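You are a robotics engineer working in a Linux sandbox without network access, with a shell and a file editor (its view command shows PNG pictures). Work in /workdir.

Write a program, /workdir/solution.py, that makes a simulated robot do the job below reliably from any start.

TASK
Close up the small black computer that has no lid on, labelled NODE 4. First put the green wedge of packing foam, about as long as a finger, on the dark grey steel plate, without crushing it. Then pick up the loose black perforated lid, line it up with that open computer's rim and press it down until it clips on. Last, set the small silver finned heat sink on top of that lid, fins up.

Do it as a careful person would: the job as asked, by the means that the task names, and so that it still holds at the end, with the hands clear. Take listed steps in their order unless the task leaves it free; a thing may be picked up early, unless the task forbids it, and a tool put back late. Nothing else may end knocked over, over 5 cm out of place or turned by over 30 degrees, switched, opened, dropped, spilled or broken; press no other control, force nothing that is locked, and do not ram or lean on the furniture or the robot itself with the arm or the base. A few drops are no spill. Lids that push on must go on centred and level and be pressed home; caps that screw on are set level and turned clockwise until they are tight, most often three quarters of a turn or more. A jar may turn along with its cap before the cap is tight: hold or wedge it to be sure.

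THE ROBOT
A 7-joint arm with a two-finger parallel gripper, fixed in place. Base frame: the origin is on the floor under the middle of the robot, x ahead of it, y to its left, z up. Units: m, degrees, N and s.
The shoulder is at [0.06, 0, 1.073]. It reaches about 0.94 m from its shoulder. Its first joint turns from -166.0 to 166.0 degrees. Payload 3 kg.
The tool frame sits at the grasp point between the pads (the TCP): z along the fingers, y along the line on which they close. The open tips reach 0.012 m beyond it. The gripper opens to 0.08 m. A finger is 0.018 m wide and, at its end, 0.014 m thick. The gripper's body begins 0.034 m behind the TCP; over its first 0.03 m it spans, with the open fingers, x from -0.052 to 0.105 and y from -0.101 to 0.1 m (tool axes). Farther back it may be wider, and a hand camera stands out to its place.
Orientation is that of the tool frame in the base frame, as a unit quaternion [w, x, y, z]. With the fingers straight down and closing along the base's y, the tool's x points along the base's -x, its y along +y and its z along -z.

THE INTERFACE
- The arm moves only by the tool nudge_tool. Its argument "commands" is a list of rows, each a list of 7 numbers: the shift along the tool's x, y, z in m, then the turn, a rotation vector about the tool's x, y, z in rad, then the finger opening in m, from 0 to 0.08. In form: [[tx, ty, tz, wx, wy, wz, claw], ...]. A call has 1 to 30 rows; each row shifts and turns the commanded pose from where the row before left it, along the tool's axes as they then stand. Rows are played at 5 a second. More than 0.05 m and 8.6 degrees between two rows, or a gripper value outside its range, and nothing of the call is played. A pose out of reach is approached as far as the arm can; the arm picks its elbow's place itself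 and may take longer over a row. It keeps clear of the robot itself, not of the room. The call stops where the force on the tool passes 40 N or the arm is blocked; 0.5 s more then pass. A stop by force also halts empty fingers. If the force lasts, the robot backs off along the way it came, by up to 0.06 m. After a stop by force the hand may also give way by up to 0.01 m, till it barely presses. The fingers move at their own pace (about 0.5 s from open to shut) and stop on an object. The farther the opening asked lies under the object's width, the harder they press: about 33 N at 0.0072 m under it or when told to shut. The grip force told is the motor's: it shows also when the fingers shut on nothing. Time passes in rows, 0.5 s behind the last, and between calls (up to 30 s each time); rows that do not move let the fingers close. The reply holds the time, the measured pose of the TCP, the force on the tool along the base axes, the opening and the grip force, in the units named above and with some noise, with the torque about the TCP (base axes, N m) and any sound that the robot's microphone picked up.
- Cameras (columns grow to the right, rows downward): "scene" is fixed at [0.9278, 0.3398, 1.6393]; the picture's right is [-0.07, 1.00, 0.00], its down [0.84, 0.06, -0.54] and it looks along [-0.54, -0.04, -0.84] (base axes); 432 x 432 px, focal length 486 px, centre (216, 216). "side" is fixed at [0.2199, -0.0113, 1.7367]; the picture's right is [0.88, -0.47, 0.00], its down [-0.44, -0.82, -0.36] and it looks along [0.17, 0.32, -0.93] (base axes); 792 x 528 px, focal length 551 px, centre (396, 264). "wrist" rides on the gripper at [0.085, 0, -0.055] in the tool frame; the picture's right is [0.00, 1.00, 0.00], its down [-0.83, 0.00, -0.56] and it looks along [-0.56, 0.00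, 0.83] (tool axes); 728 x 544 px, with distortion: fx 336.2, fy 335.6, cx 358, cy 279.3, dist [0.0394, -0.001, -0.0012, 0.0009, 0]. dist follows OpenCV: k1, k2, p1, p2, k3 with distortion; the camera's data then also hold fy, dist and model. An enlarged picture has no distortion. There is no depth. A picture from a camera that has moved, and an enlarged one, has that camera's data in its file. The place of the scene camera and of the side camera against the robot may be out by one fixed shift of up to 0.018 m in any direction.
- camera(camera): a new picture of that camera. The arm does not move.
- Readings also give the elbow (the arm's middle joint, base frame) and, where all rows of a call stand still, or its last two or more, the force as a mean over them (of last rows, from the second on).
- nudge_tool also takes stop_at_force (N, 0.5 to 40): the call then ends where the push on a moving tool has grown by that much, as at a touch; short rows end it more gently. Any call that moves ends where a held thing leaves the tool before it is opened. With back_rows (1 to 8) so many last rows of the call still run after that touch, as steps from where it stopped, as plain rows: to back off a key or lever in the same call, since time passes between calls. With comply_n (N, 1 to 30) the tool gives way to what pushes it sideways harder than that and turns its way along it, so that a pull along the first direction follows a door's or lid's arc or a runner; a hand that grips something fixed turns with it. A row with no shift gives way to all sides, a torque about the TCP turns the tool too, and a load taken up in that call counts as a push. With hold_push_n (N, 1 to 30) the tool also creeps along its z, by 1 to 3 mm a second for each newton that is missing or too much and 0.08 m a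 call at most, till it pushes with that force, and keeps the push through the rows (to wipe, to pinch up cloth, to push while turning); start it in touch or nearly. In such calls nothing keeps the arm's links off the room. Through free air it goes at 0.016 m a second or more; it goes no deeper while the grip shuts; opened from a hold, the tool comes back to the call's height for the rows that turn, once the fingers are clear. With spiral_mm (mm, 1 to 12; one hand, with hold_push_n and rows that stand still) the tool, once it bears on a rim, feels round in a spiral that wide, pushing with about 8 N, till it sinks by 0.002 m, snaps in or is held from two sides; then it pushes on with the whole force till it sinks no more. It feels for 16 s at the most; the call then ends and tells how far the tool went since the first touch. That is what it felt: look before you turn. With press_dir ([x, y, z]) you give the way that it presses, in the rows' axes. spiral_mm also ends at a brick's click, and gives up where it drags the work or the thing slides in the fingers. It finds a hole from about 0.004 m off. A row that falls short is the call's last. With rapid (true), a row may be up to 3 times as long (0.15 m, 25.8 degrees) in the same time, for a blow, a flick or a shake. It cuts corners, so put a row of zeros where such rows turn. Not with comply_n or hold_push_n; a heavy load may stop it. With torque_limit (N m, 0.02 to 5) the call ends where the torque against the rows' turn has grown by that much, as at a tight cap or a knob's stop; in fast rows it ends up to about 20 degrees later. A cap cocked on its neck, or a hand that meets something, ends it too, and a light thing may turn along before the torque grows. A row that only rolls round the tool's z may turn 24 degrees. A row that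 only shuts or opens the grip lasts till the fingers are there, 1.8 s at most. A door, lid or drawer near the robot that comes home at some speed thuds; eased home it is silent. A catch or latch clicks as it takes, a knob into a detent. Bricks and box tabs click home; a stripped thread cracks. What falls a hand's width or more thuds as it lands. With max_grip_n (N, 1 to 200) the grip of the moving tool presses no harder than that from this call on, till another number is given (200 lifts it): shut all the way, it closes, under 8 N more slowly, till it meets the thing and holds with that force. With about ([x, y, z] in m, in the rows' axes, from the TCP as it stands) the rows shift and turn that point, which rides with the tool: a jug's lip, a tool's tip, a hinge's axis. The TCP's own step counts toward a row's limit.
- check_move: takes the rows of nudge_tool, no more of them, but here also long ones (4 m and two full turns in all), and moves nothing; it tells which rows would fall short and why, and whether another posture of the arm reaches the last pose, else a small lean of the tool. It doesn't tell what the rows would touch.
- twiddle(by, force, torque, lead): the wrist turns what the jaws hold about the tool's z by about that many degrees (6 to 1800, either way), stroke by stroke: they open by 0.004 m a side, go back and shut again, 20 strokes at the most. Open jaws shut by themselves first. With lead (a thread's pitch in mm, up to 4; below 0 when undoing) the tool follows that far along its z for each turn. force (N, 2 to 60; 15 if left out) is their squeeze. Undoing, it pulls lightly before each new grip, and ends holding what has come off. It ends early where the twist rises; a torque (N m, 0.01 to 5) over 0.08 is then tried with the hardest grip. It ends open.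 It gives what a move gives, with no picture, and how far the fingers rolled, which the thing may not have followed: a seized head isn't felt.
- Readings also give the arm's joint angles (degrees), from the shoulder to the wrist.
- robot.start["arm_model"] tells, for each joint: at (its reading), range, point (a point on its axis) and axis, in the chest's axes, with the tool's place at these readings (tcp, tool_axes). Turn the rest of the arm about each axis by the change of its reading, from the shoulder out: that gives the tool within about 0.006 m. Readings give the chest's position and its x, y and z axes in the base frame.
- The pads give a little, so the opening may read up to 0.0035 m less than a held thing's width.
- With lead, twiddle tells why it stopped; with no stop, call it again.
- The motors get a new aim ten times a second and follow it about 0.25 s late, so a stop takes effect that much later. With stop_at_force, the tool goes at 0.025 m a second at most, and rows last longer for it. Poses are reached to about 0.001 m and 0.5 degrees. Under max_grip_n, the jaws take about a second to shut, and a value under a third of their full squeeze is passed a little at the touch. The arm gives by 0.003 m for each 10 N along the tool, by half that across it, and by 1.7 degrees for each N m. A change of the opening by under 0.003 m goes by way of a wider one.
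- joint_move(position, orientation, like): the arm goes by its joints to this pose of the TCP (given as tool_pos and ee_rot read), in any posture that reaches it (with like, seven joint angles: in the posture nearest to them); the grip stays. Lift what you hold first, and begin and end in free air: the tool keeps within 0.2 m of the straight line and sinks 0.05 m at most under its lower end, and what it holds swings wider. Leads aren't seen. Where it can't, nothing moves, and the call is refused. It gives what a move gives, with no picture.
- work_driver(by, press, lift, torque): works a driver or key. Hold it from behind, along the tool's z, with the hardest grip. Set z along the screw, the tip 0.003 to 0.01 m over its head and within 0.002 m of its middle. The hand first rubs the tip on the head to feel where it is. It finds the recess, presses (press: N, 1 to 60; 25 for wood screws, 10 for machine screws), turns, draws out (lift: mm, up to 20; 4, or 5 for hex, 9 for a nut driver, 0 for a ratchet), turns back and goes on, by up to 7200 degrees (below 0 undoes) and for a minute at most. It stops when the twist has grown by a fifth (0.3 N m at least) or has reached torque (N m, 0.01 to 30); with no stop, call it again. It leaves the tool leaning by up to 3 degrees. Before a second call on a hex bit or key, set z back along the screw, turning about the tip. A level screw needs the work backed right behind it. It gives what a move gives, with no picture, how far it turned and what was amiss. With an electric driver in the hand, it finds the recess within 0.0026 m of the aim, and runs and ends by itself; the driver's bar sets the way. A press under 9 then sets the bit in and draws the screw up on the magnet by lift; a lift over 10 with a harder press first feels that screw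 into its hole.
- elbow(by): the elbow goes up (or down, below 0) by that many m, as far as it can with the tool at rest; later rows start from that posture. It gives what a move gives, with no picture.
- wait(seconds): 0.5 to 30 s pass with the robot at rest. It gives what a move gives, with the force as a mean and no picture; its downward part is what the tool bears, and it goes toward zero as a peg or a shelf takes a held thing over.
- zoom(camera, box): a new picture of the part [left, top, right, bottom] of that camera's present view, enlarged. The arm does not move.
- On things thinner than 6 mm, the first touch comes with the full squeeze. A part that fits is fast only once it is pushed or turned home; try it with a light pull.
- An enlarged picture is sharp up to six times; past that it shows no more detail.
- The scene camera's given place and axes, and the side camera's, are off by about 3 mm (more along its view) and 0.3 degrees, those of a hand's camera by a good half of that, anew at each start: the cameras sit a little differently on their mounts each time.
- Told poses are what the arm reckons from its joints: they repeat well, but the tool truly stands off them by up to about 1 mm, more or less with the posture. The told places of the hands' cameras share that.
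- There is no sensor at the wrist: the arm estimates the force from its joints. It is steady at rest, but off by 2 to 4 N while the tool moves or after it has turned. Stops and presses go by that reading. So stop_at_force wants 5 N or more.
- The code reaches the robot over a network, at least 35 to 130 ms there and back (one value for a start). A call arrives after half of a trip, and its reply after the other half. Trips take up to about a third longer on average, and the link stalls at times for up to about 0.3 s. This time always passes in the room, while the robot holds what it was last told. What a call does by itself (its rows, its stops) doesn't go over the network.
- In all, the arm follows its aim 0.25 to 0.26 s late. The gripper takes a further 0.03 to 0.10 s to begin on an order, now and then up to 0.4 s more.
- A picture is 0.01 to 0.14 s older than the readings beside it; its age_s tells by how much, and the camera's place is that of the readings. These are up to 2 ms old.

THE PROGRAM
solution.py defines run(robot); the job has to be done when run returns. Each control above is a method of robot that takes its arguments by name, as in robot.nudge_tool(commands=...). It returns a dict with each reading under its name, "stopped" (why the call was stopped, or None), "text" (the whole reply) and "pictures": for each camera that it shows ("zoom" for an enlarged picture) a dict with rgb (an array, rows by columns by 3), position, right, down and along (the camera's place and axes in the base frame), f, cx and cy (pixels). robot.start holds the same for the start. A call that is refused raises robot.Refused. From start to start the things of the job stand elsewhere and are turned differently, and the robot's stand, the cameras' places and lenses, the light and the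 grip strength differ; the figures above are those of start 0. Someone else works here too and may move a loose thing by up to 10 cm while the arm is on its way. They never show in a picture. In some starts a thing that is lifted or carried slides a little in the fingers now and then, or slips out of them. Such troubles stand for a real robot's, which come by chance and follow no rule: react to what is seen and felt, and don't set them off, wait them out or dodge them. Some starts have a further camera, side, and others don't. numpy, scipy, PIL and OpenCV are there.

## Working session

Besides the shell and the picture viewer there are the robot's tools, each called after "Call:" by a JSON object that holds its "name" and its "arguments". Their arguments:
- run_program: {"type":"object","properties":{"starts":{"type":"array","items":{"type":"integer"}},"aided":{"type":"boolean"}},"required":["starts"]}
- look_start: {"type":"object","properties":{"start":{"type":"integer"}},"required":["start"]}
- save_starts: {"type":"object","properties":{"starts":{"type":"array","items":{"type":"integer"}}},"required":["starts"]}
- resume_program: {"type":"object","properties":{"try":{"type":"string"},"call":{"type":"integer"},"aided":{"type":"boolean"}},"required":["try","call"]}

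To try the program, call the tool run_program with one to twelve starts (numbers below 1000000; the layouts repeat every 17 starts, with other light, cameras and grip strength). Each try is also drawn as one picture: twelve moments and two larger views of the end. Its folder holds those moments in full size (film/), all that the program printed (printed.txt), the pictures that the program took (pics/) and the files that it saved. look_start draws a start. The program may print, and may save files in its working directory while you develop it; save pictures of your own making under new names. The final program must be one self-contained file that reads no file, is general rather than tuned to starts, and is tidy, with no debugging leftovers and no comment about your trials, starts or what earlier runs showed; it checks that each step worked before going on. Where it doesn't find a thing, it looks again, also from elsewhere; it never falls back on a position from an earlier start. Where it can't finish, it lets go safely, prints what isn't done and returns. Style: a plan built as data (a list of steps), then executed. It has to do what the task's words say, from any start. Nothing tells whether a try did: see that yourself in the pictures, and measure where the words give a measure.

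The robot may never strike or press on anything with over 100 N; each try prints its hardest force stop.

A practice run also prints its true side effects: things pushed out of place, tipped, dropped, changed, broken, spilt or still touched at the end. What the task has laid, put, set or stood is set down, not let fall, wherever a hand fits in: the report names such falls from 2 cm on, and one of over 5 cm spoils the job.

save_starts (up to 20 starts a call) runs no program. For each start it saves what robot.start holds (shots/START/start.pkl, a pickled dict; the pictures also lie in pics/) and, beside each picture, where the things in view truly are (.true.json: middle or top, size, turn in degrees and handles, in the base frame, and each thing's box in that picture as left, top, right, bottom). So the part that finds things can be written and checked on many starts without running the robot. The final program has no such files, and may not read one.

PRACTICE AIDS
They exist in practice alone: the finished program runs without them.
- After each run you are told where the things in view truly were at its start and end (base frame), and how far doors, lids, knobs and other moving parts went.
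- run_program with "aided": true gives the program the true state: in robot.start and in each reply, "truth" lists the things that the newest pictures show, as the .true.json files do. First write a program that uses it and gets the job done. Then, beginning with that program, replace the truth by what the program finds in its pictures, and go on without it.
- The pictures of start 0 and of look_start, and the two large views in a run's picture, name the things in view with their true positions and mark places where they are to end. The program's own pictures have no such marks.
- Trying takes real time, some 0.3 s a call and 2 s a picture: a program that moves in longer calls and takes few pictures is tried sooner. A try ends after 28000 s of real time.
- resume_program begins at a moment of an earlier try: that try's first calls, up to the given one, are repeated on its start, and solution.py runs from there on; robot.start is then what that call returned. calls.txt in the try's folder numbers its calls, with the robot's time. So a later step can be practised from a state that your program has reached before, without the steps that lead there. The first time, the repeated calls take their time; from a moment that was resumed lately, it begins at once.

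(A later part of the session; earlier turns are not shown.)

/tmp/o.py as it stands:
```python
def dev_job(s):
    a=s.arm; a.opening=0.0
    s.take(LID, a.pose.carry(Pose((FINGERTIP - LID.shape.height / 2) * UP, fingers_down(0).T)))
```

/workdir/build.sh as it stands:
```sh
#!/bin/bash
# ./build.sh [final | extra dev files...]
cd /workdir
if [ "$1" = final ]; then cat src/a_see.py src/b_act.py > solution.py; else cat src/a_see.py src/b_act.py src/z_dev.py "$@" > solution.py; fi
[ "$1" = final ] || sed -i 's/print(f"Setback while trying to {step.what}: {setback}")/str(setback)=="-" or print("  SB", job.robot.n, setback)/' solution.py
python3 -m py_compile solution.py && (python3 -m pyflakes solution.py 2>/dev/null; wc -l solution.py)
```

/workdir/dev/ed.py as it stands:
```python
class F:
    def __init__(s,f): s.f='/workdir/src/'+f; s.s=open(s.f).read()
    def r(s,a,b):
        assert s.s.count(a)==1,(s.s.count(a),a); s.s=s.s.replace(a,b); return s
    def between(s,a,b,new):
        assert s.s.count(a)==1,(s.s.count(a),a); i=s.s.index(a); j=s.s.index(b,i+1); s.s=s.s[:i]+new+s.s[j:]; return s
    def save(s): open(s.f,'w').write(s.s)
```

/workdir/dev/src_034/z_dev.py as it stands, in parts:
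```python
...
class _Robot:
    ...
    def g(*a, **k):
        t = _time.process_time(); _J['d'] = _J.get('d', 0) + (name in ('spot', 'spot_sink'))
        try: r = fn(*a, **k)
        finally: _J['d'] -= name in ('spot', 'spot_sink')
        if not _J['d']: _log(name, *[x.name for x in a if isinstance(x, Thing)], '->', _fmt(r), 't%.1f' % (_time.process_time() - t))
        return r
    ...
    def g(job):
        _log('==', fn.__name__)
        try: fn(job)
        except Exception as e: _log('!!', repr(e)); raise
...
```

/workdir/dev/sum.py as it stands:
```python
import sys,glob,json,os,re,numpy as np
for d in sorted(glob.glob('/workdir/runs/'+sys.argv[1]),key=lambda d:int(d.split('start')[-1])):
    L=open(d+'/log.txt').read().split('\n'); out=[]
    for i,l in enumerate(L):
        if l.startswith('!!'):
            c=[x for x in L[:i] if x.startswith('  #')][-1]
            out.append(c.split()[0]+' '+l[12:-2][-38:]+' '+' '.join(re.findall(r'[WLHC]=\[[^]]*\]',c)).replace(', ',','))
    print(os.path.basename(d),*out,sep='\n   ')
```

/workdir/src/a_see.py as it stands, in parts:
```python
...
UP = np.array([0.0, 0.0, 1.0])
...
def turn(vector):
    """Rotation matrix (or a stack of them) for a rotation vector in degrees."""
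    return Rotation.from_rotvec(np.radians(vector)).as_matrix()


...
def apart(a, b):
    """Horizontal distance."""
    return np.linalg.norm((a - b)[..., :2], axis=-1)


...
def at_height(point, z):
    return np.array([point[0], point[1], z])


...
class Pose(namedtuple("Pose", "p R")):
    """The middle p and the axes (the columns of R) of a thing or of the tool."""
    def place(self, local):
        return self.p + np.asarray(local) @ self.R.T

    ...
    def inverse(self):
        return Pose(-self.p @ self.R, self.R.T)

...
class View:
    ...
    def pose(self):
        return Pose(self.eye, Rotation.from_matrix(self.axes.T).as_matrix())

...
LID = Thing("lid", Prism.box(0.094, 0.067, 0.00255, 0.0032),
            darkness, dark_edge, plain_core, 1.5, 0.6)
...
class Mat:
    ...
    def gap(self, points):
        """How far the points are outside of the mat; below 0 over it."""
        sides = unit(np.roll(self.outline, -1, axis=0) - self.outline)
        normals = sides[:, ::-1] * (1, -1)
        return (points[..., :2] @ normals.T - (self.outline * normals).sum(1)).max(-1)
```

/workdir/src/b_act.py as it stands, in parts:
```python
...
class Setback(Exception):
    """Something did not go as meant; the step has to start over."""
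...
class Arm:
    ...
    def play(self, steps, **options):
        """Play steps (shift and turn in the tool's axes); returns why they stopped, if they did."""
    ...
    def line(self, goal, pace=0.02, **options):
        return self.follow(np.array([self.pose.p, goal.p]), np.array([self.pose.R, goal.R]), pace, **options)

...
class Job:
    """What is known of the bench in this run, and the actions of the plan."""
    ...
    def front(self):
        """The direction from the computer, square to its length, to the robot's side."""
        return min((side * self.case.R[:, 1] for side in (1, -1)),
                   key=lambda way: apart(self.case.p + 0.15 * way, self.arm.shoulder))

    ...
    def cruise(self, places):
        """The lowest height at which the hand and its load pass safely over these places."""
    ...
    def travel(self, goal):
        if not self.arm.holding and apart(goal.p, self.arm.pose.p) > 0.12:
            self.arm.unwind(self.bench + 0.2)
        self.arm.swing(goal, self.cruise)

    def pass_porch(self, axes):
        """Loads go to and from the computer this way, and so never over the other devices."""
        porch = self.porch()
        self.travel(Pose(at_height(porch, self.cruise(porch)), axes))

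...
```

Call:
{"name": "run_program", "arguments": {"starts": [212,213,246,230], "aided": true}}

```text
start 212: the program ran to its end; ended at 189 s after 135 calls; force stops 0; side effects: none; picture: runs/045_start212/film.png
truly, at the start (base frame, m): foam wedge middle [0.39, -0.696, 0.835], turned 179.0 degrees; steel plate middle [0.151, -0.26, 0.782], turned -87.0 degrees; studded computer middle [0.383, -0.71, 0.817], turned -3.0 degrees; heat sink middle [0.289, -0.546, 0.785], turned -177.0 degrees; black computer lid middle [0.35, -0.43, 0.782], turned -180.0 degrees
truly, at the end (base frame, m): foam wedge middle [0.148, -0.264, 0.794], turned 77.0 degrees; steel plate middle [0.151, -0.26, 0.782], turned -86.0 degrees; studded computer middle [0.383, -0.711, 0.817], turned -3.0 degrees; heat sink middle [0.377, -0.71, 0.838], turned -93.0 degrees; black computer lid middle [0.383, -0.711, 0.831], turned 177.0 degrees; router power plug middle [0.46, -0.673, 0.813], turned 178.0 degrees
truly, parts that move: node 2 cooling fan turns from 0 (shut) to 360 (open) degrees: -0 at the start, -0 to -0 on the way, -0 at the end; node 4 power button slides from 0 (shut) to 1 (open) mm: -0 at the start, -0 to -0 on the way, -0 at the end; router reset button slides from 0 (shut) to 1 (open) mm: -0 at the start, -0 to -0 on the way, -0 at the end; node 3 power button slides from 0 (shut) to 1 (open) mm: -0 at the start, -0 to -0 on the way, -0 at the end
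  SB 29 the fingers lost their hold on the foam wedge
Done: the wedge is on the plate, the lid is clipped on and the heat sink stands on it.
clock 185.6 calls 133 bench 0.7794 lens [-0.8643  0.6268 -1.5849]

start 213: the program ran to its end; ended at 148 s after 107 calls; force stops 0; side effects: none; picture: runs/045_start213/film.png
truly, at the start (base frame, m): foam wedge middle [0.803, -0.252, 0.835], turned -136.0 degrees; steel plate middle [0.423, -0.208, 0.782], turned -110.0 degrees; studded computer middle [0.808, -0.267, 0.817], turned 42.0 degrees; heat sink middle [0.854, 0.146, 0.785], turned -64.0 degrees; black computer lid middle [0.587, -0.092, 0.782], turned -135.0 degrees
truly, at the end (base frame, m): foam wedge middle [0.43, -0.207, 0.794], turned -143.0 degrees; steel plate middle [0.423, -0.208, 0.782], turned -110.0 degrees; studded computer middle [0.809, -0.267, 0.817], turned 42.0 degrees; heat sink middle [0.81, -0.267, 0.838], turned -48.0 degrees; black computer lid middle [0.809, -0.267, 0.831], turned -138.0 degrees
truly, parts that move: node 2 cooling fan turns from 0 (shut) to 360 (open) degrees: -0 at the start, -0 to -0 on the way, -0 at the end; router reset button slides from 0 (shut) to 1 (open) mm: -0 at the start, -0 to -0 on the way, -0 at the end; node 4 power button slides from 0 (shut) to 1 (open) mm: -0 at the start, -0 to -0 on the way, -0 at the end; node 3 power button slides from 0 (shut) to 1 (open) mm: -0 at the start, -0 to -0 on the way, -0 at the end
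  SB 80 the fingers lost their hold on the heat sink
Done: the wedge is on the plate, the lid is clipped on and the heat sink stands on it.
clock 145.4 calls 105 bench 0.7816 lens [-0.0978 -0.1202  1.2587]

start 246: the program ran to its end; ended at 270 s after 176 calls; force stops 0; side effects: none; picture: runs/045_start246/film.png
truly, at the start (base frame, m): foam wedge middle [0.39, -0.696, 0.835], turned 179.0 degrees; steel plate middle [0.151, -0.26, 0.782], turned -87.0 degrees; studded computer middle [0.383, -0.71, 0.817], turned -3.0 degrees; heat sink middle [0.289, -0.546, 0.785], turned -177.0 degrees; black computer lid middle [0.35, -0.43, 0.782], turned -180.0 degrees
truly, at the end (base frame, m): foam wedge middle [0.144, -0.265, 0.794], turned 75.0 degrees; steel plate middle [0.151, -0.26, 0.782], turned -86.0 degrees; studded computer middle [0.383, -0.71, 0.817], turned -3.0 degrees; heat sink middle [0.289, -0.546, 0.785], turned -177.0 degrees; black computer lid middle [0.394, -0.618, 0.798], turned 179.0 degrees; router power plug middle [0.46, -0.672, 0.813], turned 178.0 degrees
truly, parts that move: node 2 cooling fan turns from 0 (shut) to 360 (open) degrees: -0 at the start, -0 to -0 on the way, -0 at the end; node 4 power button slides from 0 (shut) to 1 (open) mm: -0 at the start, -0 to -0 on the way, -0 at the end; router reset button slides from 0 (shut) to 1 (open) mm: -0 at the start, -0 to -0 on the way, -0 at the end; node 3 power button slides from 0 (shut) to 1 (open) mm: -0 at the start, -0 to -0 on the way, -0 at the end
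  SB 48 the fingers lost their hold on the lid
  SB 65 the lid lay where the fingers could not get round it
  SB 99 the lid is nowhere to be seen
  SB 135 the lid is nowhere to be seen
  SB 171 the lid is nowhere to be seen
Not done: clip the lid onto the open computer; see that the lid is on; set the heat sink on the lid, fins up; take the hand away.
clock 266.7 calls 174 bench 0.7801 lens [0.0605 0.1205 0.3445]

start 230: the program ran to its end; ended at 315 s after 200 calls; force stops 0; side effects: none; picture: runs/045_start230/film.png
truly, at the start (base frame, m): foam wedge middle [0.803, -0.252, 0.835], turned -136.0 degrees; steel plate middle [0.423, -0.208, 0.782], turned -110.0 degrees; studded computer middle [0.808, -0.267, 0.817], turned 42.0 degrees; heat sink middle [0.854, 0.146, 0.785], turned -64.0 degrees; black computer lid middle [0.587, -0.092, 0.782], turned -135.0 degrees
truly, at the end (base frame, m): foam wedge middle [0.428, -0.209, 0.794], turned -142.0 degrees; steel plate middle [0.423, -0.208, 0.782], turned -110.0 degrees; studded computer middle [0.809, -0.267, 0.817], turned 42.0 degrees; heat sink middle [0.809, -0.268, 0.838], turned -48.0 degrees; black computer lid middle [0.809, -0.267, 0.831], turned -138.0 degrees
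truly, parts that move: node 2 cooling fan turns from 0 (shut) to 360 (open) degrees: -0 at the start, -0 to -0 on the way, -0 at the end; node 4 power button slides from 0 (shut) to 1 (open) mm: -0 at the start, -0 to -0 on the way, -0 at the end; router reset button slides from 0 (shut) to 1 (open) mm: -0 at the start, -0 to -0 on the way, -0 at the end; node 3 power button slides from 0 (shut) to 1 (open) mm: -0 at the start, -0 to -0 on the way, -0 at the end
  SB 34 the fingers lost their hold on the foam wedge
  SB 116 the fingers lost their hold on the heat sink
  SB 134 the fingers lost their hold on the heat sink
  SB 151 the fingers lost their hold on the heat sink
  SB 168 the fingers lost their hold on the heat sink
Done: the wedge is on the plate, the lid is clipped on and the heat sink stands on it.
clock 311.5 calls 198 bench 0.7800 lens [-0.6842  0.6533 -0.005 ]
```

```bash
cd /workdir && python3 dev/sum.py '045*'; dev/lg 045_start246 | sed -n '/ #47 /,/ #76 /p' | grep -v -e '^search' | cut -c1-150
```

```text
045_start212
   #29 gers lost their hold on the foam wedge W=[0.143,-0.254,0.793,76.0,0.0]
045_start213
   #80 ngers lost their hold on the heat sink H=[0.736,-0.053,0.785,-52.0,0.0]
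045_start230
   #34 gers lost their hold on the foam wedge W=[0.518,0.035,0.789,-95.0,0.0]
   #116 ngers lost their hold on the heat sink H=[0.812,0.11,0.785,-66.0,0.0]
   #134 ngers lost their hold on the heat sink H=[0.712,-0.159,0.785,-48.0,0.0]
   #151 ngers lost their hold on the heat sink H=[0.704,-0.151,0.785,-23.0,0.0]
   #168 ngers lost their hold on the heat sink H=[0.686,-0.134,0.785,31.0,0.0]
045_start246
   #48 the fingers lost their hold on the lid L=[0.393,-0.638,0.807,178.0,0.0]
   #65 ere the fingers could not get round it 
   #99 the lid is nowhere to be seen 
   #135 the lid is nowhere to be seen 
   #171 the lid is nowhere to be seen 
 #47 69.1 4 [0.3913,-0.5011,0.8249] F [-0.4,0.6,-0.2] w 0.0659 27.0 L=[0.393,-0.501,0.814,177.0,0.0]
 #48 71.1 9 [0.388,-0.6582,0.8623] F [-1.2,-1.0,-2.8] w 0.0 21.2 LEFT L=[0.393,-0.638,0.807,178.0,0.0]
!! Setback('the fingers lost their hold on the lid')
== recover
 #49 71.9 1 [0.3889,-0.6564,0.8632] F [-0.4,-1.0,0.5] w 0.0 21.7 
 #50 72.6 1 [0.3889,-0.6564,0.8633] F [0.0,-0.9,0.5] w 0.0 21.4 
 #51 73.4 1 [0.3889,-0.6564,0.8632] F [-0.1,-0.9,0.3] w 0.0 20.7 
 #52 74.5 2 [0.3889,-0.6564,0.8632] F [0.0,-0.6,0.1] w 0.015 0.1 
 #53 75.5 2 [0.3889,-0.6564,0.8632] F [0.1,-1.0,-0.1] w 0.015 0.0 
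== pick_lid
 #54 78.9 14 [0.3838,-0.6802,0.9168] F [0.0,-0.7,3.1] w 0.0799 0.1 
 #56 82.6 14 [0.382,-0.6815,0.9164] F [0.8,0.9,0.3] w 0.0799 0.0 
refine -> [0.8542,([ 0.3917 -0.6382 0.8064] yaw -2.4 tilt 0.2)]
refine -> [0.3167,([ 0.3951 -0.6734 0.8319] yaw -33.0 tilt 0.0)]
measure_fallen_lid -> ([ 0.3917 -0.6382 0.8064] yaw -2.4 tilt 0.2)
 #58 85.2 4 [0.3921,-0.6371,0.8689] F [1.1,-0.9,1.4] w 0.0799 0.0 
 #59 88.6 14 [0.3913,-0.6387,0.8686] F [0.1,-0.7,1.5] w 0.0799 0.0 
 #60 90.0 2 [0.3912,-0.6387,0.8686] F [0.6,-0.1,1.0] w 0.02 0.1 
 #61 93.7 16 S6 [0.3916,-0.6384,0.8268] F [1.2,0.1,0.2] w 0.02 0.1 
 #62 96.1 14 S6 [0.3918,-0.6389,0.8212] F [-1.6,-0.2,2.1] w 0.02 0.1 TOUCH 
 #63 102.7 30 {'hold_push_n': 6} [0.3983,-0.5017,0.7923] F [-3.8,-4.2,4.5] w 0.0202 0.5 L=[0.394,-0.618,0.798,179.0,28.0]
 #64 103.7 2 {'hold_push_n': 2} [0.3989,-0.4996,0.7923] F [-3.0,-1.2,2.7] w 0.0202 0.5 
 #65 104.8 3 [0.3983,-0.4993,0.8105] F [-1.8,-1.1,-0.4] w 0.02 0.1 
!! Setback('the lid lay where the fingers could not get round it')
== recover
 #66 106.0 2 [0.3983,-0.4994,0.8104] F [-1.6,-1.4,-0.2] w 0.035 0.0 
 #67 107.1 3 [0.3984,-0.5001,0.8253] F [-0.9,-1.5,0.1] w 0.035 0.1 
== pick_lid
 #68 110.5 14 [0.3967,-0.5403,0.9074] F [-1.3,0.1,-1.1] w 0.0799 0.0 
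measure_lid -> None
 #70 114.1 14 [0.3965,-0.5401,0.9233] F [-2.4,0.3,0.0] w 0.0799 0.1 
measure_lid -> None
 #72 'scene'}
 #73 'side'}
 #74 118.7 14 [0.381,-0.7112,0.9177] F [-1.0,0.1,-1.9] w 0.0799 0.0 
refine -> [0.3372,([ 0.442 -0.835 0.7897] yaw -40.9 tilt 8.9)]
measure_lid -> None
 #76 122.5 14 [0.3832,-0.7106,0.9329] F [-3.3,-0.8,0.3] w 0.0799 0.0 
```

```bash
cd /workdir && cat > /tmp/e.py <<'E'
from ed import F
f=F('b_act.py')
f.r('''        self.last_seen[LID.name] = Pose(lid.p + 0.7 * distance * way, lid.R)
''','')
f.r('''        """Its pose if it was lost near the computer and lies there, from two sides."""
        if LID.name not in self.last_seen or apart(self.last_seen[LID.name].p, self.case.p) > 0.15:
''','''        """Its pose if it was lost near the computer and lies there, from two sides."""
        if LID.name not in self.last_seen or apart(self.last_seen[LID.name].p, self.case.p) > 0.2:
''')
f.save()
E
cd dev && python3 - < /tmp/e.py && cd .. && cat > dev/sab_all.py <<'E'
# staged drops between porch and case; STAGE = {'L': n, 'H': n, 'W': n}, RANGE = {'L': (lo, hi) mm}
def dev_setup(r): _J['rng']=np.random.default_rng(int(r.start['pictures']['scene']['rgb'].sum())%99991+SEED)
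def _rel(job,k):
    l=job.case.inverse().place(_S[k][:3]); return '(x%.0f y%.0f z%.3f yaw%.0f tilt%.0f)'%(l[0]*1000,(_S[k][:3]-job.case.p)@job.front()*1000,_S[k][2],(_S[k][3]-job.case.yaw+90)%180-90,_S[k][4])
def _stage(k,goal):
    def f(job):
        if STAGE.get(k,0)<=0: return
        STAGE[k]-=1; g=_J['rng']; a=job.arm; way=job.front(); s=goal(job); th=a.holding
        lo,hi=RANGE[k][g.integers(len(RANGE[k]))]
        y,x,yaw=g.uniform(lo,hi),g.normal()*5,g.normal()*6
        p=s.p+(y*way+x*job.case.R[:,0])/1000; p=at_height(p,job.cruise(p)); R=turn(yaw*UP)@s.R@turn((0,g.normal()*4,0))
        if job.mat.gap(a.pose.p)>0.05: job.pass_porch(s.R)
        job.travel(Pose(p,R)); a.holding=None; w=a.width; a.opening=min(w+0.012,0.08); a.play([np.zeros(6)]*2); a.opening=0.0
        a.line(Pose(p+0.02*way*(1 if k=='W' else -1),R)); a.holding=th
        print('DROP',k,round(y),'#',_J['robot'].n,_rel(job,k)); raise Setback('-')
    return f
_G={'lay_wedge':_stage('W',lambda j:Pose(j.case.p,j.arm.pose.R)),'seat_lid':_stage('L',Job.seat),'set_sink_down':_stage('H',Job.perch)}
PLAN=[s._replace(actions=[g]+s.actions) if g else s for s,g in zip(PLAN,[None]*3+[_G['lay_wedge'],_G['seat_lid'],None,_G['set_sink_down'],None])]
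PLAN=[s._replace(patience=s.patience+4*bool(s.fetch)) for s in PLAN]
_dl=Job.draw_lid_clear
def _dl2(job,lid): _dl(job,lid); print('  drawn to',_rel(job,'L')); raise Setback('-')
Job.draw_lid_clear=_dl2
E
echo "SEED=0; STAGE={'L':3,'H':3}; RANGE={'L':[(5,115)],'H':[(25,95)]}" > /tmp/o.py; ./build.sh /tmp/o.py dev/sab_all.py
```

```text
1550 solution.py
```

Call:
{"name": "run_program", "arguments": {"starts": [401,402,403,404,405,406], "aided": true}}

```text
start 401: the program ran to its end; ended at 533 s after 308 calls; force stops 0; side effects: none; picture: runs/046_start401/film.png
truly, at the start (base frame, m): foam wedge middle [0.696, 0.29, 0.835], turned -91.0 degrees; steel plate middle [0.424, -0.003, 0.782], turned 10.0 degrees; studded computer middle [0.71, 0.283, 0.817], turned 87.0 degrees; heat sink middle [0.394, 0.618, 0.785], turned 154.0 degrees; black computer lid middle [0.43, 0.25, 0.782], turned -90.0 degrees; router power plug middle [0.672, 0.36, 0.813], turned -92.0 degrees; mini router middle [0.711, 0.377, 0.817], turned -92.0 degrees; black computer lid middle [0.72, 0.465, 0.831], turned 88.0 degrees; adapter lead plug middle [0.751, 0.246, 0.813], turned 87.0 degrees; studded computer middle [0.72, 0.465, 0.817], turned 88.0 degrees; adapter lead plug middle [0.762, 0.429, 0.813], turned 88.0 degrees; adapter lead plug middle [0.788, 0.336, 0.813], turned -92.0 degrees; thin foam sliver middle [0.569, 0.635, 0.781], turned -90.0 degrees; clear computer lid middle [0.831, 0.313, 0.828], turned -92.0 degrees; foam board middle [0.801, 0.384, 0.792], turned -90.0 degrees; node 2 cooling fan middle [0.832, 0.321, 0.823], turned to -0.0 degrees (shut 0.0, open 360.0)
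truly, at the end (base frame, m): foam wedge middle [0.433, -0.009, 0.794], turned 157.0 degrees; steel plate middle [0.424, -0.003, 0.782], turned 10.0 degrees; studded computer middle [0.71, 0.283, 0.817], turned 87.0 degrees; heat sink middle [0.394, 0.618, 0.785], turned 154.0 degrees; black computer lid middle [0.689, 0.285, 0.83], turned -93.0 degrees; router power plug middle [0.672, 0.36, 0.813], turned -92.0 degrees; mini router middle [0.711, 0.377, 0.817], turned -92.0 degrees; adapter lead plug middle [0.751, 0.246, 0.813], turned 87.0 degrees; black computer lid middle [0.72, 0.465, 0.831], turned 88.0 degrees
truly, parts that move: node 2 cooling fan turns from 0 (shut) to 360 (open) degrees: -0 at the start, -0 to -0 on the way, -0 at the end; node 4 power button slides from 0 (shut) to 1 (open) mm: -0 at the start, -0 to -0 on the way, -0 at the end; node 3 power button slides from 0 (shut) to 1 (open) mm: -0 at the start, -0 to -0 on the way, -0 at the end; router reset button slides from 0 (shut) to 1 (open) mm: -0 at the start, -0 to -0 on the way, -0 at the end
DROP L 12 # 49 (x-5 y13 z0.830 yaw2 tilt0)
  SB 108 the lid is nowhere to be seen
  SB 166 the lid is nowhere to be seen
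  SB 224 the lid is nowhere to be seen
DROP L 21 # 242 (x2 y22 z0.830 yaw-0 tilt0)
  SB 301 the lid is nowhere to be seen
Not done: clip the lid onto the open computer; see that the lid is on; set the heat sink on the lid, fins up; take the hand away.
clock 529.8 calls 306 bench 0.7799 lens [-1.9854  2.0914  0.4444]

start 402: the program ran to its end; ended at 2947 s after 2694 calls; force stops 0; side effects: heat sink tipped; heat sink was dropped, not set down; picture: runs/046_start402/film.png
truly, at the start (base frame, m): foam wedge middle [0.39, -0.696, 0.835], turned 179.0 degrees; steel plate middle [-0.004, -0.581, 0.782], turned -158.0 degrees; studded computer middle [0.383, -0.71, 0.817], turned -3.0 degrees; heat sink middle [0.282, -0.487, 0.785], turned 48.0 degrees; black computer lid middle [0.35, -0.43, 0.782], turned -180.0 degrees
truly, at the end (base frame, m): foam wedge middle [0.001, -0.587, 0.794], turned 169.0 degrees; steel plate middle [-0.004, -0.581, 0.782], turned -158.0 degrees; studded computer middle [0.383, -0.711, 0.817], turned -3.0 degrees; heat sink middle [0.381, -0.624, 0.794], turned -91.0 degrees; black computer lid middle [0.383, -0.711, 0.831], turned 177.0 degrees; router power plug middle [0.46, -0.673, 0.813], turned 178.0 degrees
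truly, parts that move: node 4 power button slides from 0 (shut) to 1 (open) mm: -0 at the start, -0 to -0 on the way, -0 at the end; node 3 power button slides from 0 (shut) to 1 (open) mm: -0 at the start, -0 to -0 on the way, -0 at the end; node 2 cooling fan turns from 0 (shut) to 360 (open) degrees: -0 at the start, -0 to -0 on the way, -0 at the end; router reset button slides from 0 (shut) to 1 (open) mm: -0 at the start, -0 to -0 on the way, -0 at the end; power strip switch turns from -11 (shut) to 11 (open) degrees: -11 at the start, -11 to -11 on the way, -11 at the end; node 1 cooling fan turns from 0 (shut) to 360 (open) degrees: -0 at the start, -0 to -0 on the way, -0 at the end
DROP L 105 # 51 (x-4 y108 z0.796 yaw14 tilt19)
  drawn to (x-9 y115 z0.782 yaw5 tilt0)
  drawn to (x-9 y183 z0.782 yaw5 tilt0)
DROP L 66 # 102 (x4 y116 z0.782 yaw3 tilt0)
  drawn to (x4 y184 z0.782 yaw3 tilt0)
DROP L 74 # 140 (x-7 y114 z0.782 yaw1 tilt0)
  drawn to (x-7 y182 z0.782 yaw2 tilt0)
DROP H 77 # 234 (x-6 y87 z0.794 yaw-88 tilt90)
  SB 341 the hand does not get where it has to
  SB 440 the hand does not get where it has to
  SB 539 the hand does not get where it has to
  SB 639 the hand does not get where it has to
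  SB 794 the hand does not get where it has to
  SB 897 the hand does not get where it has to
  SB 996 the hand does not get where it has to
  SB 1099 the hand does not get where it has to
  SB 1199 the hand does not get where it has to
  SB 1302 the hand does not get where it has to
  SB 1402 the hand does not get where it has to
  SB 1505 the hand does not get where it has to
  SB 1609 the hand does not get where it has to
  SB 1708 the hand does not get where it has to
  SB 1811 the hand does not get where it has to
  SB 1914 the hand does not get where it has to
  SB 2018 the hand does not get where it has to
  SB 2122 the hand does not get where it has to
  SB 2226 the hand does not get where it has to
  SB 2329 the hand does not get where it has to
  SB 2481 the hand does not get where it has to
  SB 2585 the hand does not get where it has to
  SB 2689 the hand does not get where it has to
Not done: set the heat sink on the lid, fins up; take the hand away.
clock 2942.8 calls 2692 bench 0.7800 lens [ 0.6057 -0.087  -1.812 ]

start 403: the program ran to its end; ended at 1230 s after 1209 calls; force stops 0; side effects: heat sink tipped; picture: runs/046_start403/film.png
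truly, at the start (base frame, m): foam wedge middle [0.31, 0.746, 0.835], turned -1.0 degrees; steel plate middle [0.51, 0.39, 0.782], turned 23.0 degrees; studded computer middle [0.317, 0.76, 0.817], turned 177.0 degrees; heat sink middle [0.18, 0.483, 0.785], turned -61.0 degrees; black computer lid middle [0.35, 0.48, 0.782], turned 0.0 degrees; router power plug middle [0.24, 0.722, 0.813], turned -2.0 degrees
truly, at the end (base frame, m): foam wedge middle [0.504, 0.395, 0.794], turned -10.0 degrees; steel plate middle [0.51, 0.39, 0.782], turned 23.0 degrees; studded computer middle [0.318, 0.761, 0.817], turned 177.0 degrees; heat sink middle [0.329, 0.705, 0.81], turned -96.0 degrees; black computer lid middle [0.318, 0.761, 0.831], turned -3.0 degrees; router power plug middle [0.241, 0.723, 0.813], turned -2.0 degrees
truly, parts that move: node 2 cooling fan turns from 0 (shut) to 360 (open) degrees: -0 at the start, -0 to -0 on the way, -0 at the end; router reset button slides from 0 (shut) to 1 (open) mm: -0 at the start, -0 to -0 on the way, -0 at the end; node 4 power button slides from 0 (shut) to 1 (open) mm: -0 at the start, -0 to -0 on the way, -0 at the end; node 3 power button slides from 0 (shut) to 1 (open) mm: -0 at the start, -0 to -0 on the way, -0 at the end; node 1 cooling fan turns from 0 (shut) to 360 (open) degrees: -0 at the start, -0 to -0 on the way, -0 at the end; power strip switch turns from -11 (shut) to 11 (open) degrees: -11 at the start, -11 to -11 on the way, -11 at the end
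DROP L 57 # 48 (x-3 y123 z0.782 yaw8 tilt0)
  drawn to (x-4 y187 z0.782 yaw8 tilt0)
DROP L 86 # 86 (x-9 y96 z0.796 yaw2 tilt26)
  drawn to (x-9 y112 z0.782 yaw2 tilt0)
  drawn to (x-10 y179 z0.782 yaw1 tilt0)
DROP L 109 # 137 (x6 y113 z0.782 yaw1 tilt0)
  drawn to (x4 y175 z0.782 yaw1 tilt0)
DROP H 57 # 208 (x-12 y57 z0.810 yaw88 tilt0)
DROP H 71 # 227 (x7 y72 z0.810 yaw-1 tilt0)
DROP H 45 # 248 (x-15 y55 z0.810 yaw87 tilt180)
  SB 311 the hand does not get where it has to
  SB 346 the hand does not get where it has to
  SB 381 the hand does not get where it has to
  SB 416 the hand does not get where it has to
  SB 451 the hand does not get where it has to
  SB 486 the hand does not get where it has to
  SB 521 the hand does not get where it has to
  SB 556 the hand does not get where it has to
  SB 591 the hand does not get where it has to
  SB 626 the hand does not get where it has to
  SB 724 the hand does not get where it has to
  SB 759 the hand does not get where it has to
  SB 794 the hand does not get where it has to
  SB 829 the hand does not get where it has to
  SB 930 the hand does not get where it has to
  SB 1029 the hand does not get where it has to
  SB 1064 the hand does not get where it has to
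  SB 1099 the hand does not get where it has to
  SB 1134 the hand does not get where it has to
  SB 1169 the hand does not get where it has to
  SB 1204 the hand does not get where it has to
Not done: set the heat sink on the lid, fins up; take the hand away.
clock 1226.9 calls 1207 bench 0.7810 lens [-1.3554 -0.4028 -0.6121]

start 404: the program ran to its end; ended at 1126 s after 588 calls; force stops 0; side effects: heat sink was dropped, not set down; picture: runs/046_start404/film.png
truly, at the start (base frame, m): foam wedge middle [0.746, 0.34, 0.835], turned -91.0 degrees; steel plate middle [0.36, 0.045, 0.782], turned 139.0 degrees; studded computer middle [0.76, 0.333, 0.817], turned 87.0 degrees; heat sink middle [0.493, 0.588, 0.785], turned 90.0 degrees; black computer lid middle [0.48, 0.3, 0.782], turned -90.0 degrees; torn card scrap middle [0.808, 0.096, 0.783], its own corners [[0.802, 0.134, 0.783], [0.771, 0.09, 0.791], [0.819, 0.061, 0.786], [0.848, 0.104, 0.784]], 100% lying open
truly, at the end (base frame, m): foam wedge middle [0.365, 0.04, 0.794], turned 155.0 degrees; steel plate middle [0.36, 0.045, 0.782], turned 139.0 degrees; studded computer middle [0.763, 0.334, 0.817], turned 87.0 degrees; heat sink middle [0.667, 0.343, 0.785], turned -1.0 degrees; black computer lid middle [0.763, 0.334, 0.831], turned -93.0 degrees; router power plug middle [0.723, 0.41, 0.813], turned -92.0 degrees
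truly, parts that move: node 4 power button slides from 0 (shut) to 1 (open) mm: -0 at the start, -0 to -0 on the way, -0 at the end; node 2 cooling fan turns from 0 (shut) to 360 (open) degrees: -0 at the start, -0 to -0 on the way, -0 at the end; router reset button slides from 0 (shut) to 1 (open) mm: -0 at the start, -0 to -0 on the way, -0 at the end; node 3 power button slides from 0 (shut) to 1 (open) mm: -0 at the start, -0 to -0 on the way, -0 at the end; power strip switch turns from -11 (shut) to 11 (open) degrees: -11 at the start, -11 to -11 on the way, -11 at the end; node 1 cooling fan turns from 0 (shut) to 360 (open) degrees: -0 at the start, -0 to -0 on the way, -0 at the end
DROP L 63 # 50 (x-4 y115 z0.782 yaw3 tilt0)
  drawn to (x-2 y187 z0.782 yaw1 tilt0)
DROP L 51 # 88 (x3 y113 z0.782 yaw2 tilt0)
  drawn to (x5 y177 z0.782 yaw2 tilt0)
  drawn to (x5 y222 z0.782 yaw2 tilt0)
DROP L 70 # 144 (x-6 y114 z0.782 yaw2 tilt0)
  drawn to (x-4 y181 z0.782 yaw3 tilt0)
DROP H 31 # 219 (x0 y30 z0.838 yaw90 tilt0)
DROP H 93 # 238 (x4 y96 z0.785 yaw-88 tilt0)
  SB 252 the fingers do not come down beside the heat sink
  SB 263 the fingers do not come down beside the heat sink
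  SB 279 the heat sink does not stay where it was seen
  SB 295 the heat sink does not stay where it was seen
  SB 311 the heat sink does not stay where it was seen
  SB 327 the heat sink does not stay where it was seen
  SB 343 the heat sink does not stay where it was seen
  SB 359 the heat sink does not stay where it was seen
  SB 375 the heat sink does not stay where it was seen
  SB 391 the heat sink does not stay where it was seen
  SB 407 the heat sink does not stay where it was seen
  SB 423 the heat sink does not stay where it was seen
  SB 439 the heat sink does not stay where it was seen
  SB 455 the heat sink does not stay where it was seen
  SB 471 the heat sink does not stay where it was seen
  SB 487 the heat sink does not stay where it was seen
  SB 503 the heat sink does not stay where it was seen
  SB 519 the heat sink does not stay where it was seen
  SB 535 the heat sink does not stay where it was seen
  SB 551 the heat sink does not stay where it was seen
  SB 567 the heat sink does not stay where it was seen
  SB 583 the heat sink does not stay where it was seen
Not done: set the heat sink on the lid, fins up; take the hand away.
clock 1123.3 calls 586 bench 0.7810 lens [-0.6947  1.02   -2.2411]

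start 405: the program ran to its end; ended at 1639 s after 1629 calls; force stops 0; side effects: heat sink tipped; picture: runs/046_start405/film.png
truly, at the start (base frame, m): foam wedge middle [0.696, 0.34, 0.835], turned -91.0 degrees; steel plate middle [0.49, 0.022, 0.782], turned -90.0 degrees; studded computer middle [0.71, 0.333, 0.817], turned 87.0 degrees; heat sink middle [0.426, 0.208, 0.785], turned 4.0 degrees; black computer lid middle [0.43, 0.3, 0.782], turned -90.0 degrees; router power plug middle [0.672, 0.41, 0.813], turned -92.0 degrees; adapter lead plug middle [0.751, 0.296, 0.813], turned 87.0 degrees; mini router middle [0.711, 0.427, 0.817], turned -92.0 degrees
truly, at the end (base frame, m): foam wedge middle [0.497, 0.027, 0.794], turned -123.0 degrees; steel plate middle [0.49, 0.022, 0.782], turned -90.0 degrees; studded computer middle [0.711, 0.333, 0.817], turned 87.0 degrees; heat sink middle [0.649, 0.343, 0.81], turned 168.0 degrees; black computer lid middle [0.711, 0.333, 0.831], turned -93.0 degrees; router power plug middle [0.673, 0.41, 0.813], turned -92.0 degrees; mini router middle [0.712, 0.427, 0.817], turned -92.0 degrees; adapter lead plug middle [0.752, 0.297, 0.813], turned 87.0 degrees
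truly, parts that move: node 2 cooling fan turns from 0 (shut) to 360 (open) degrees: -0 at the start, -0 to -0 on the way, -0 at the end; node 4 power button slides from 0 (shut) to 1 (open) mm: -0 at the start, -0 to -0 on the way, -0 at the end; router reset button slides from 0 (shut) to 1 (open) mm: -0 at the start, -0 to -0 on the way, -0 at the end; node 3 power button slides from 0 (shut) to 1 (open) mm: -0 at the start, -0 to -0 on the way, -0 at the end; power strip switch turns from -11 (shut) to 11 (open) degrees: -11 at the start, -11 to -11 on the way, -11 at the end; test key slides from 0 (shut) to 2 (open) mm: -0 at the start, -0 to -0 on the way, -0 at the end
  SB 44 the fingers lost their hold on the lid
DROP L 79 # 64 (x-12 y97 z0.797 yaw2 tilt26)
  drawn to (x-11 y114 z0.782 yaw2 tilt0)
  drawn to (x-9 y175 z0.782 yaw2 tilt0)
DROP L 104 # 115 (x11 y107 z0.795 yaw1 tilt22)
  drawn to (x11 y115 z0.782 yaw2 tilt0)
  drawn to (x12 y179 z0.782 yaw2 tilt0)
  SB 161 the fingers lost their hold on the lid
  SB 183 the fingers lost their hold on the lid
  drawn to (x15 y181 z0.782 yaw3 tilt0)
DROP H 41 # 254 (x7 y63 z0.810 yaw81 tilt180)
  SB 601 the heat sink is nowhere to be seen
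  SB 945 the heat sink is nowhere to be seen
  SB 1283 the heat sink is nowhere to be seen
  SB 1624 the heat sink is nowhere to be seen
Not done: set the heat sink on the lid, fins up; take the hand away.
clock 1635.2 calls 1627 bench 0.7775 lens [ 1.3815  1.0895 -2.3368]

start 406: the program ran to its end; ended at 429 s after 275 calls; force stops 1, the hardest at 40 N; side effects: none; picture: runs/046_start406/film.png
truly, at the start (base frame, m): foam wedge middle [0.696, 0.34, 0.835], turned -91.0 degrees; steel plate middle [0.466, -0.007, 0.782], turned -158.0 degrees; studded computer middle [0.71, 0.333, 0.817], turned 87.0 degrees; heat sink middle [0.578, 0.379, 0.785], turned -94.0 degrees; black computer lid middle [0.43, 0.3, 0.782], turned -90.0 degrees; torn card scrap middle [0.758, 0.096, 0.783], its own corners [[0.752, 0.134, 0.783], [0.721, 0.09, 0.791], [0.769, 0.061, 0.786], [0.798, 0.104, 0.784]], 100% lying open
truly, at the end (base frame, m): foam wedge middle [0.474, -0.009, 0.794], turned 169.0 degrees; steel plate middle [0.466, -0.007, 0.782], turned -158.0 degrees; studded computer middle [0.712, 0.334, 0.817], turned 88.0 degrees; heat sink middle [0.711, 0.334, 0.838], turned 178.0 degrees; black computer lid middle [0.711, 0.334, 0.83], turned -93.0 degrees; router power plug middle [0.673, 0.41, 0.813], turned -92.0 degrees; mini router middle [0.711, 0.427, 0.817], turned -92.0 degrees; adapter lead plug middle [0.753, 0.298, 0.813], turned 88.0 degrees
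truly, parts that move: node 4 power button slides from 0 (shut) to 1 (open) mm: -0 at the start, -0 to -0 on the way, -0 at the end; node 2 cooling fan turns from 0 (shut) to 360 (open) degrees: -0 at the start, -0 to -0 on the way, -0 at the end; router reset button slides from 0 (shut) to 1 (open) mm: -0 at the start, -0 to -0 on the way, -0 at the end; node 3 power button slides from 0 (shut) to 1 (open) mm: -0 at the start, -0 to -0 on the way, -0 at the end
DROP L 60 # 49 (x-5 y98 z0.797 yaw-2 tilt24)
  drawn to (x-4 y113 z0.782 yaw2 tilt0)
  drawn to (x-2 y180 z0.782 yaw2 tilt0)
DROP L 58 # 100 (x-4 y119 z0.782 yaw-0 tilt0)
  drawn to (x-1 y183 z0.782 yaw-0 tilt0)
DROP L 58 # 138 (x9 y122 z0.782 yaw9 tilt0)
  drawn to (x8 y188 z0.782 yaw9 tilt0)
DROP H 28 # 210 (x-8 y30 z0.838 yaw87 tilt0)
DROP H 91 # 229 (x-8 y95 z0.785 yaw-89 tilt0)
DROP H 53 # 248 (x-8 y54 z0.810 yaw5 tilt0)
Done: the wedge is on the plate, the lid is clipped on and the heat sink stands on it.
clock 426.5 calls 273 bench 0.7779 lens [-1.1592  0.5782 -0.3547]
```

```bash
cd /workdir && wc -l src/*.py && cat build.sh
```

```text
  512 src/a_see.py
  941 src/b_act.py
   74 src/z_dev.py
 1527 total
#!/bin/bash
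# ./build.sh [final | extra dev files...]
cd /workdir
if [ "$1" = final ]; then cat src/a_see.py src/b_act.py > solution.py; else cat src/a_see.py src/b_act.py src/z_dev.py "$@" > solution.py; fi
[ "$1" = final ] || sed -i 's/print(f"Setback while trying to {step.what}: {setback}")/str(setback)=="-" or print("  SB", job.robot.n, setback)/' solution.py
python3 -m py_compile solution.py && (python3 -m pyflakes solution.py 2>/dev/null; wc -l solution.py)
```

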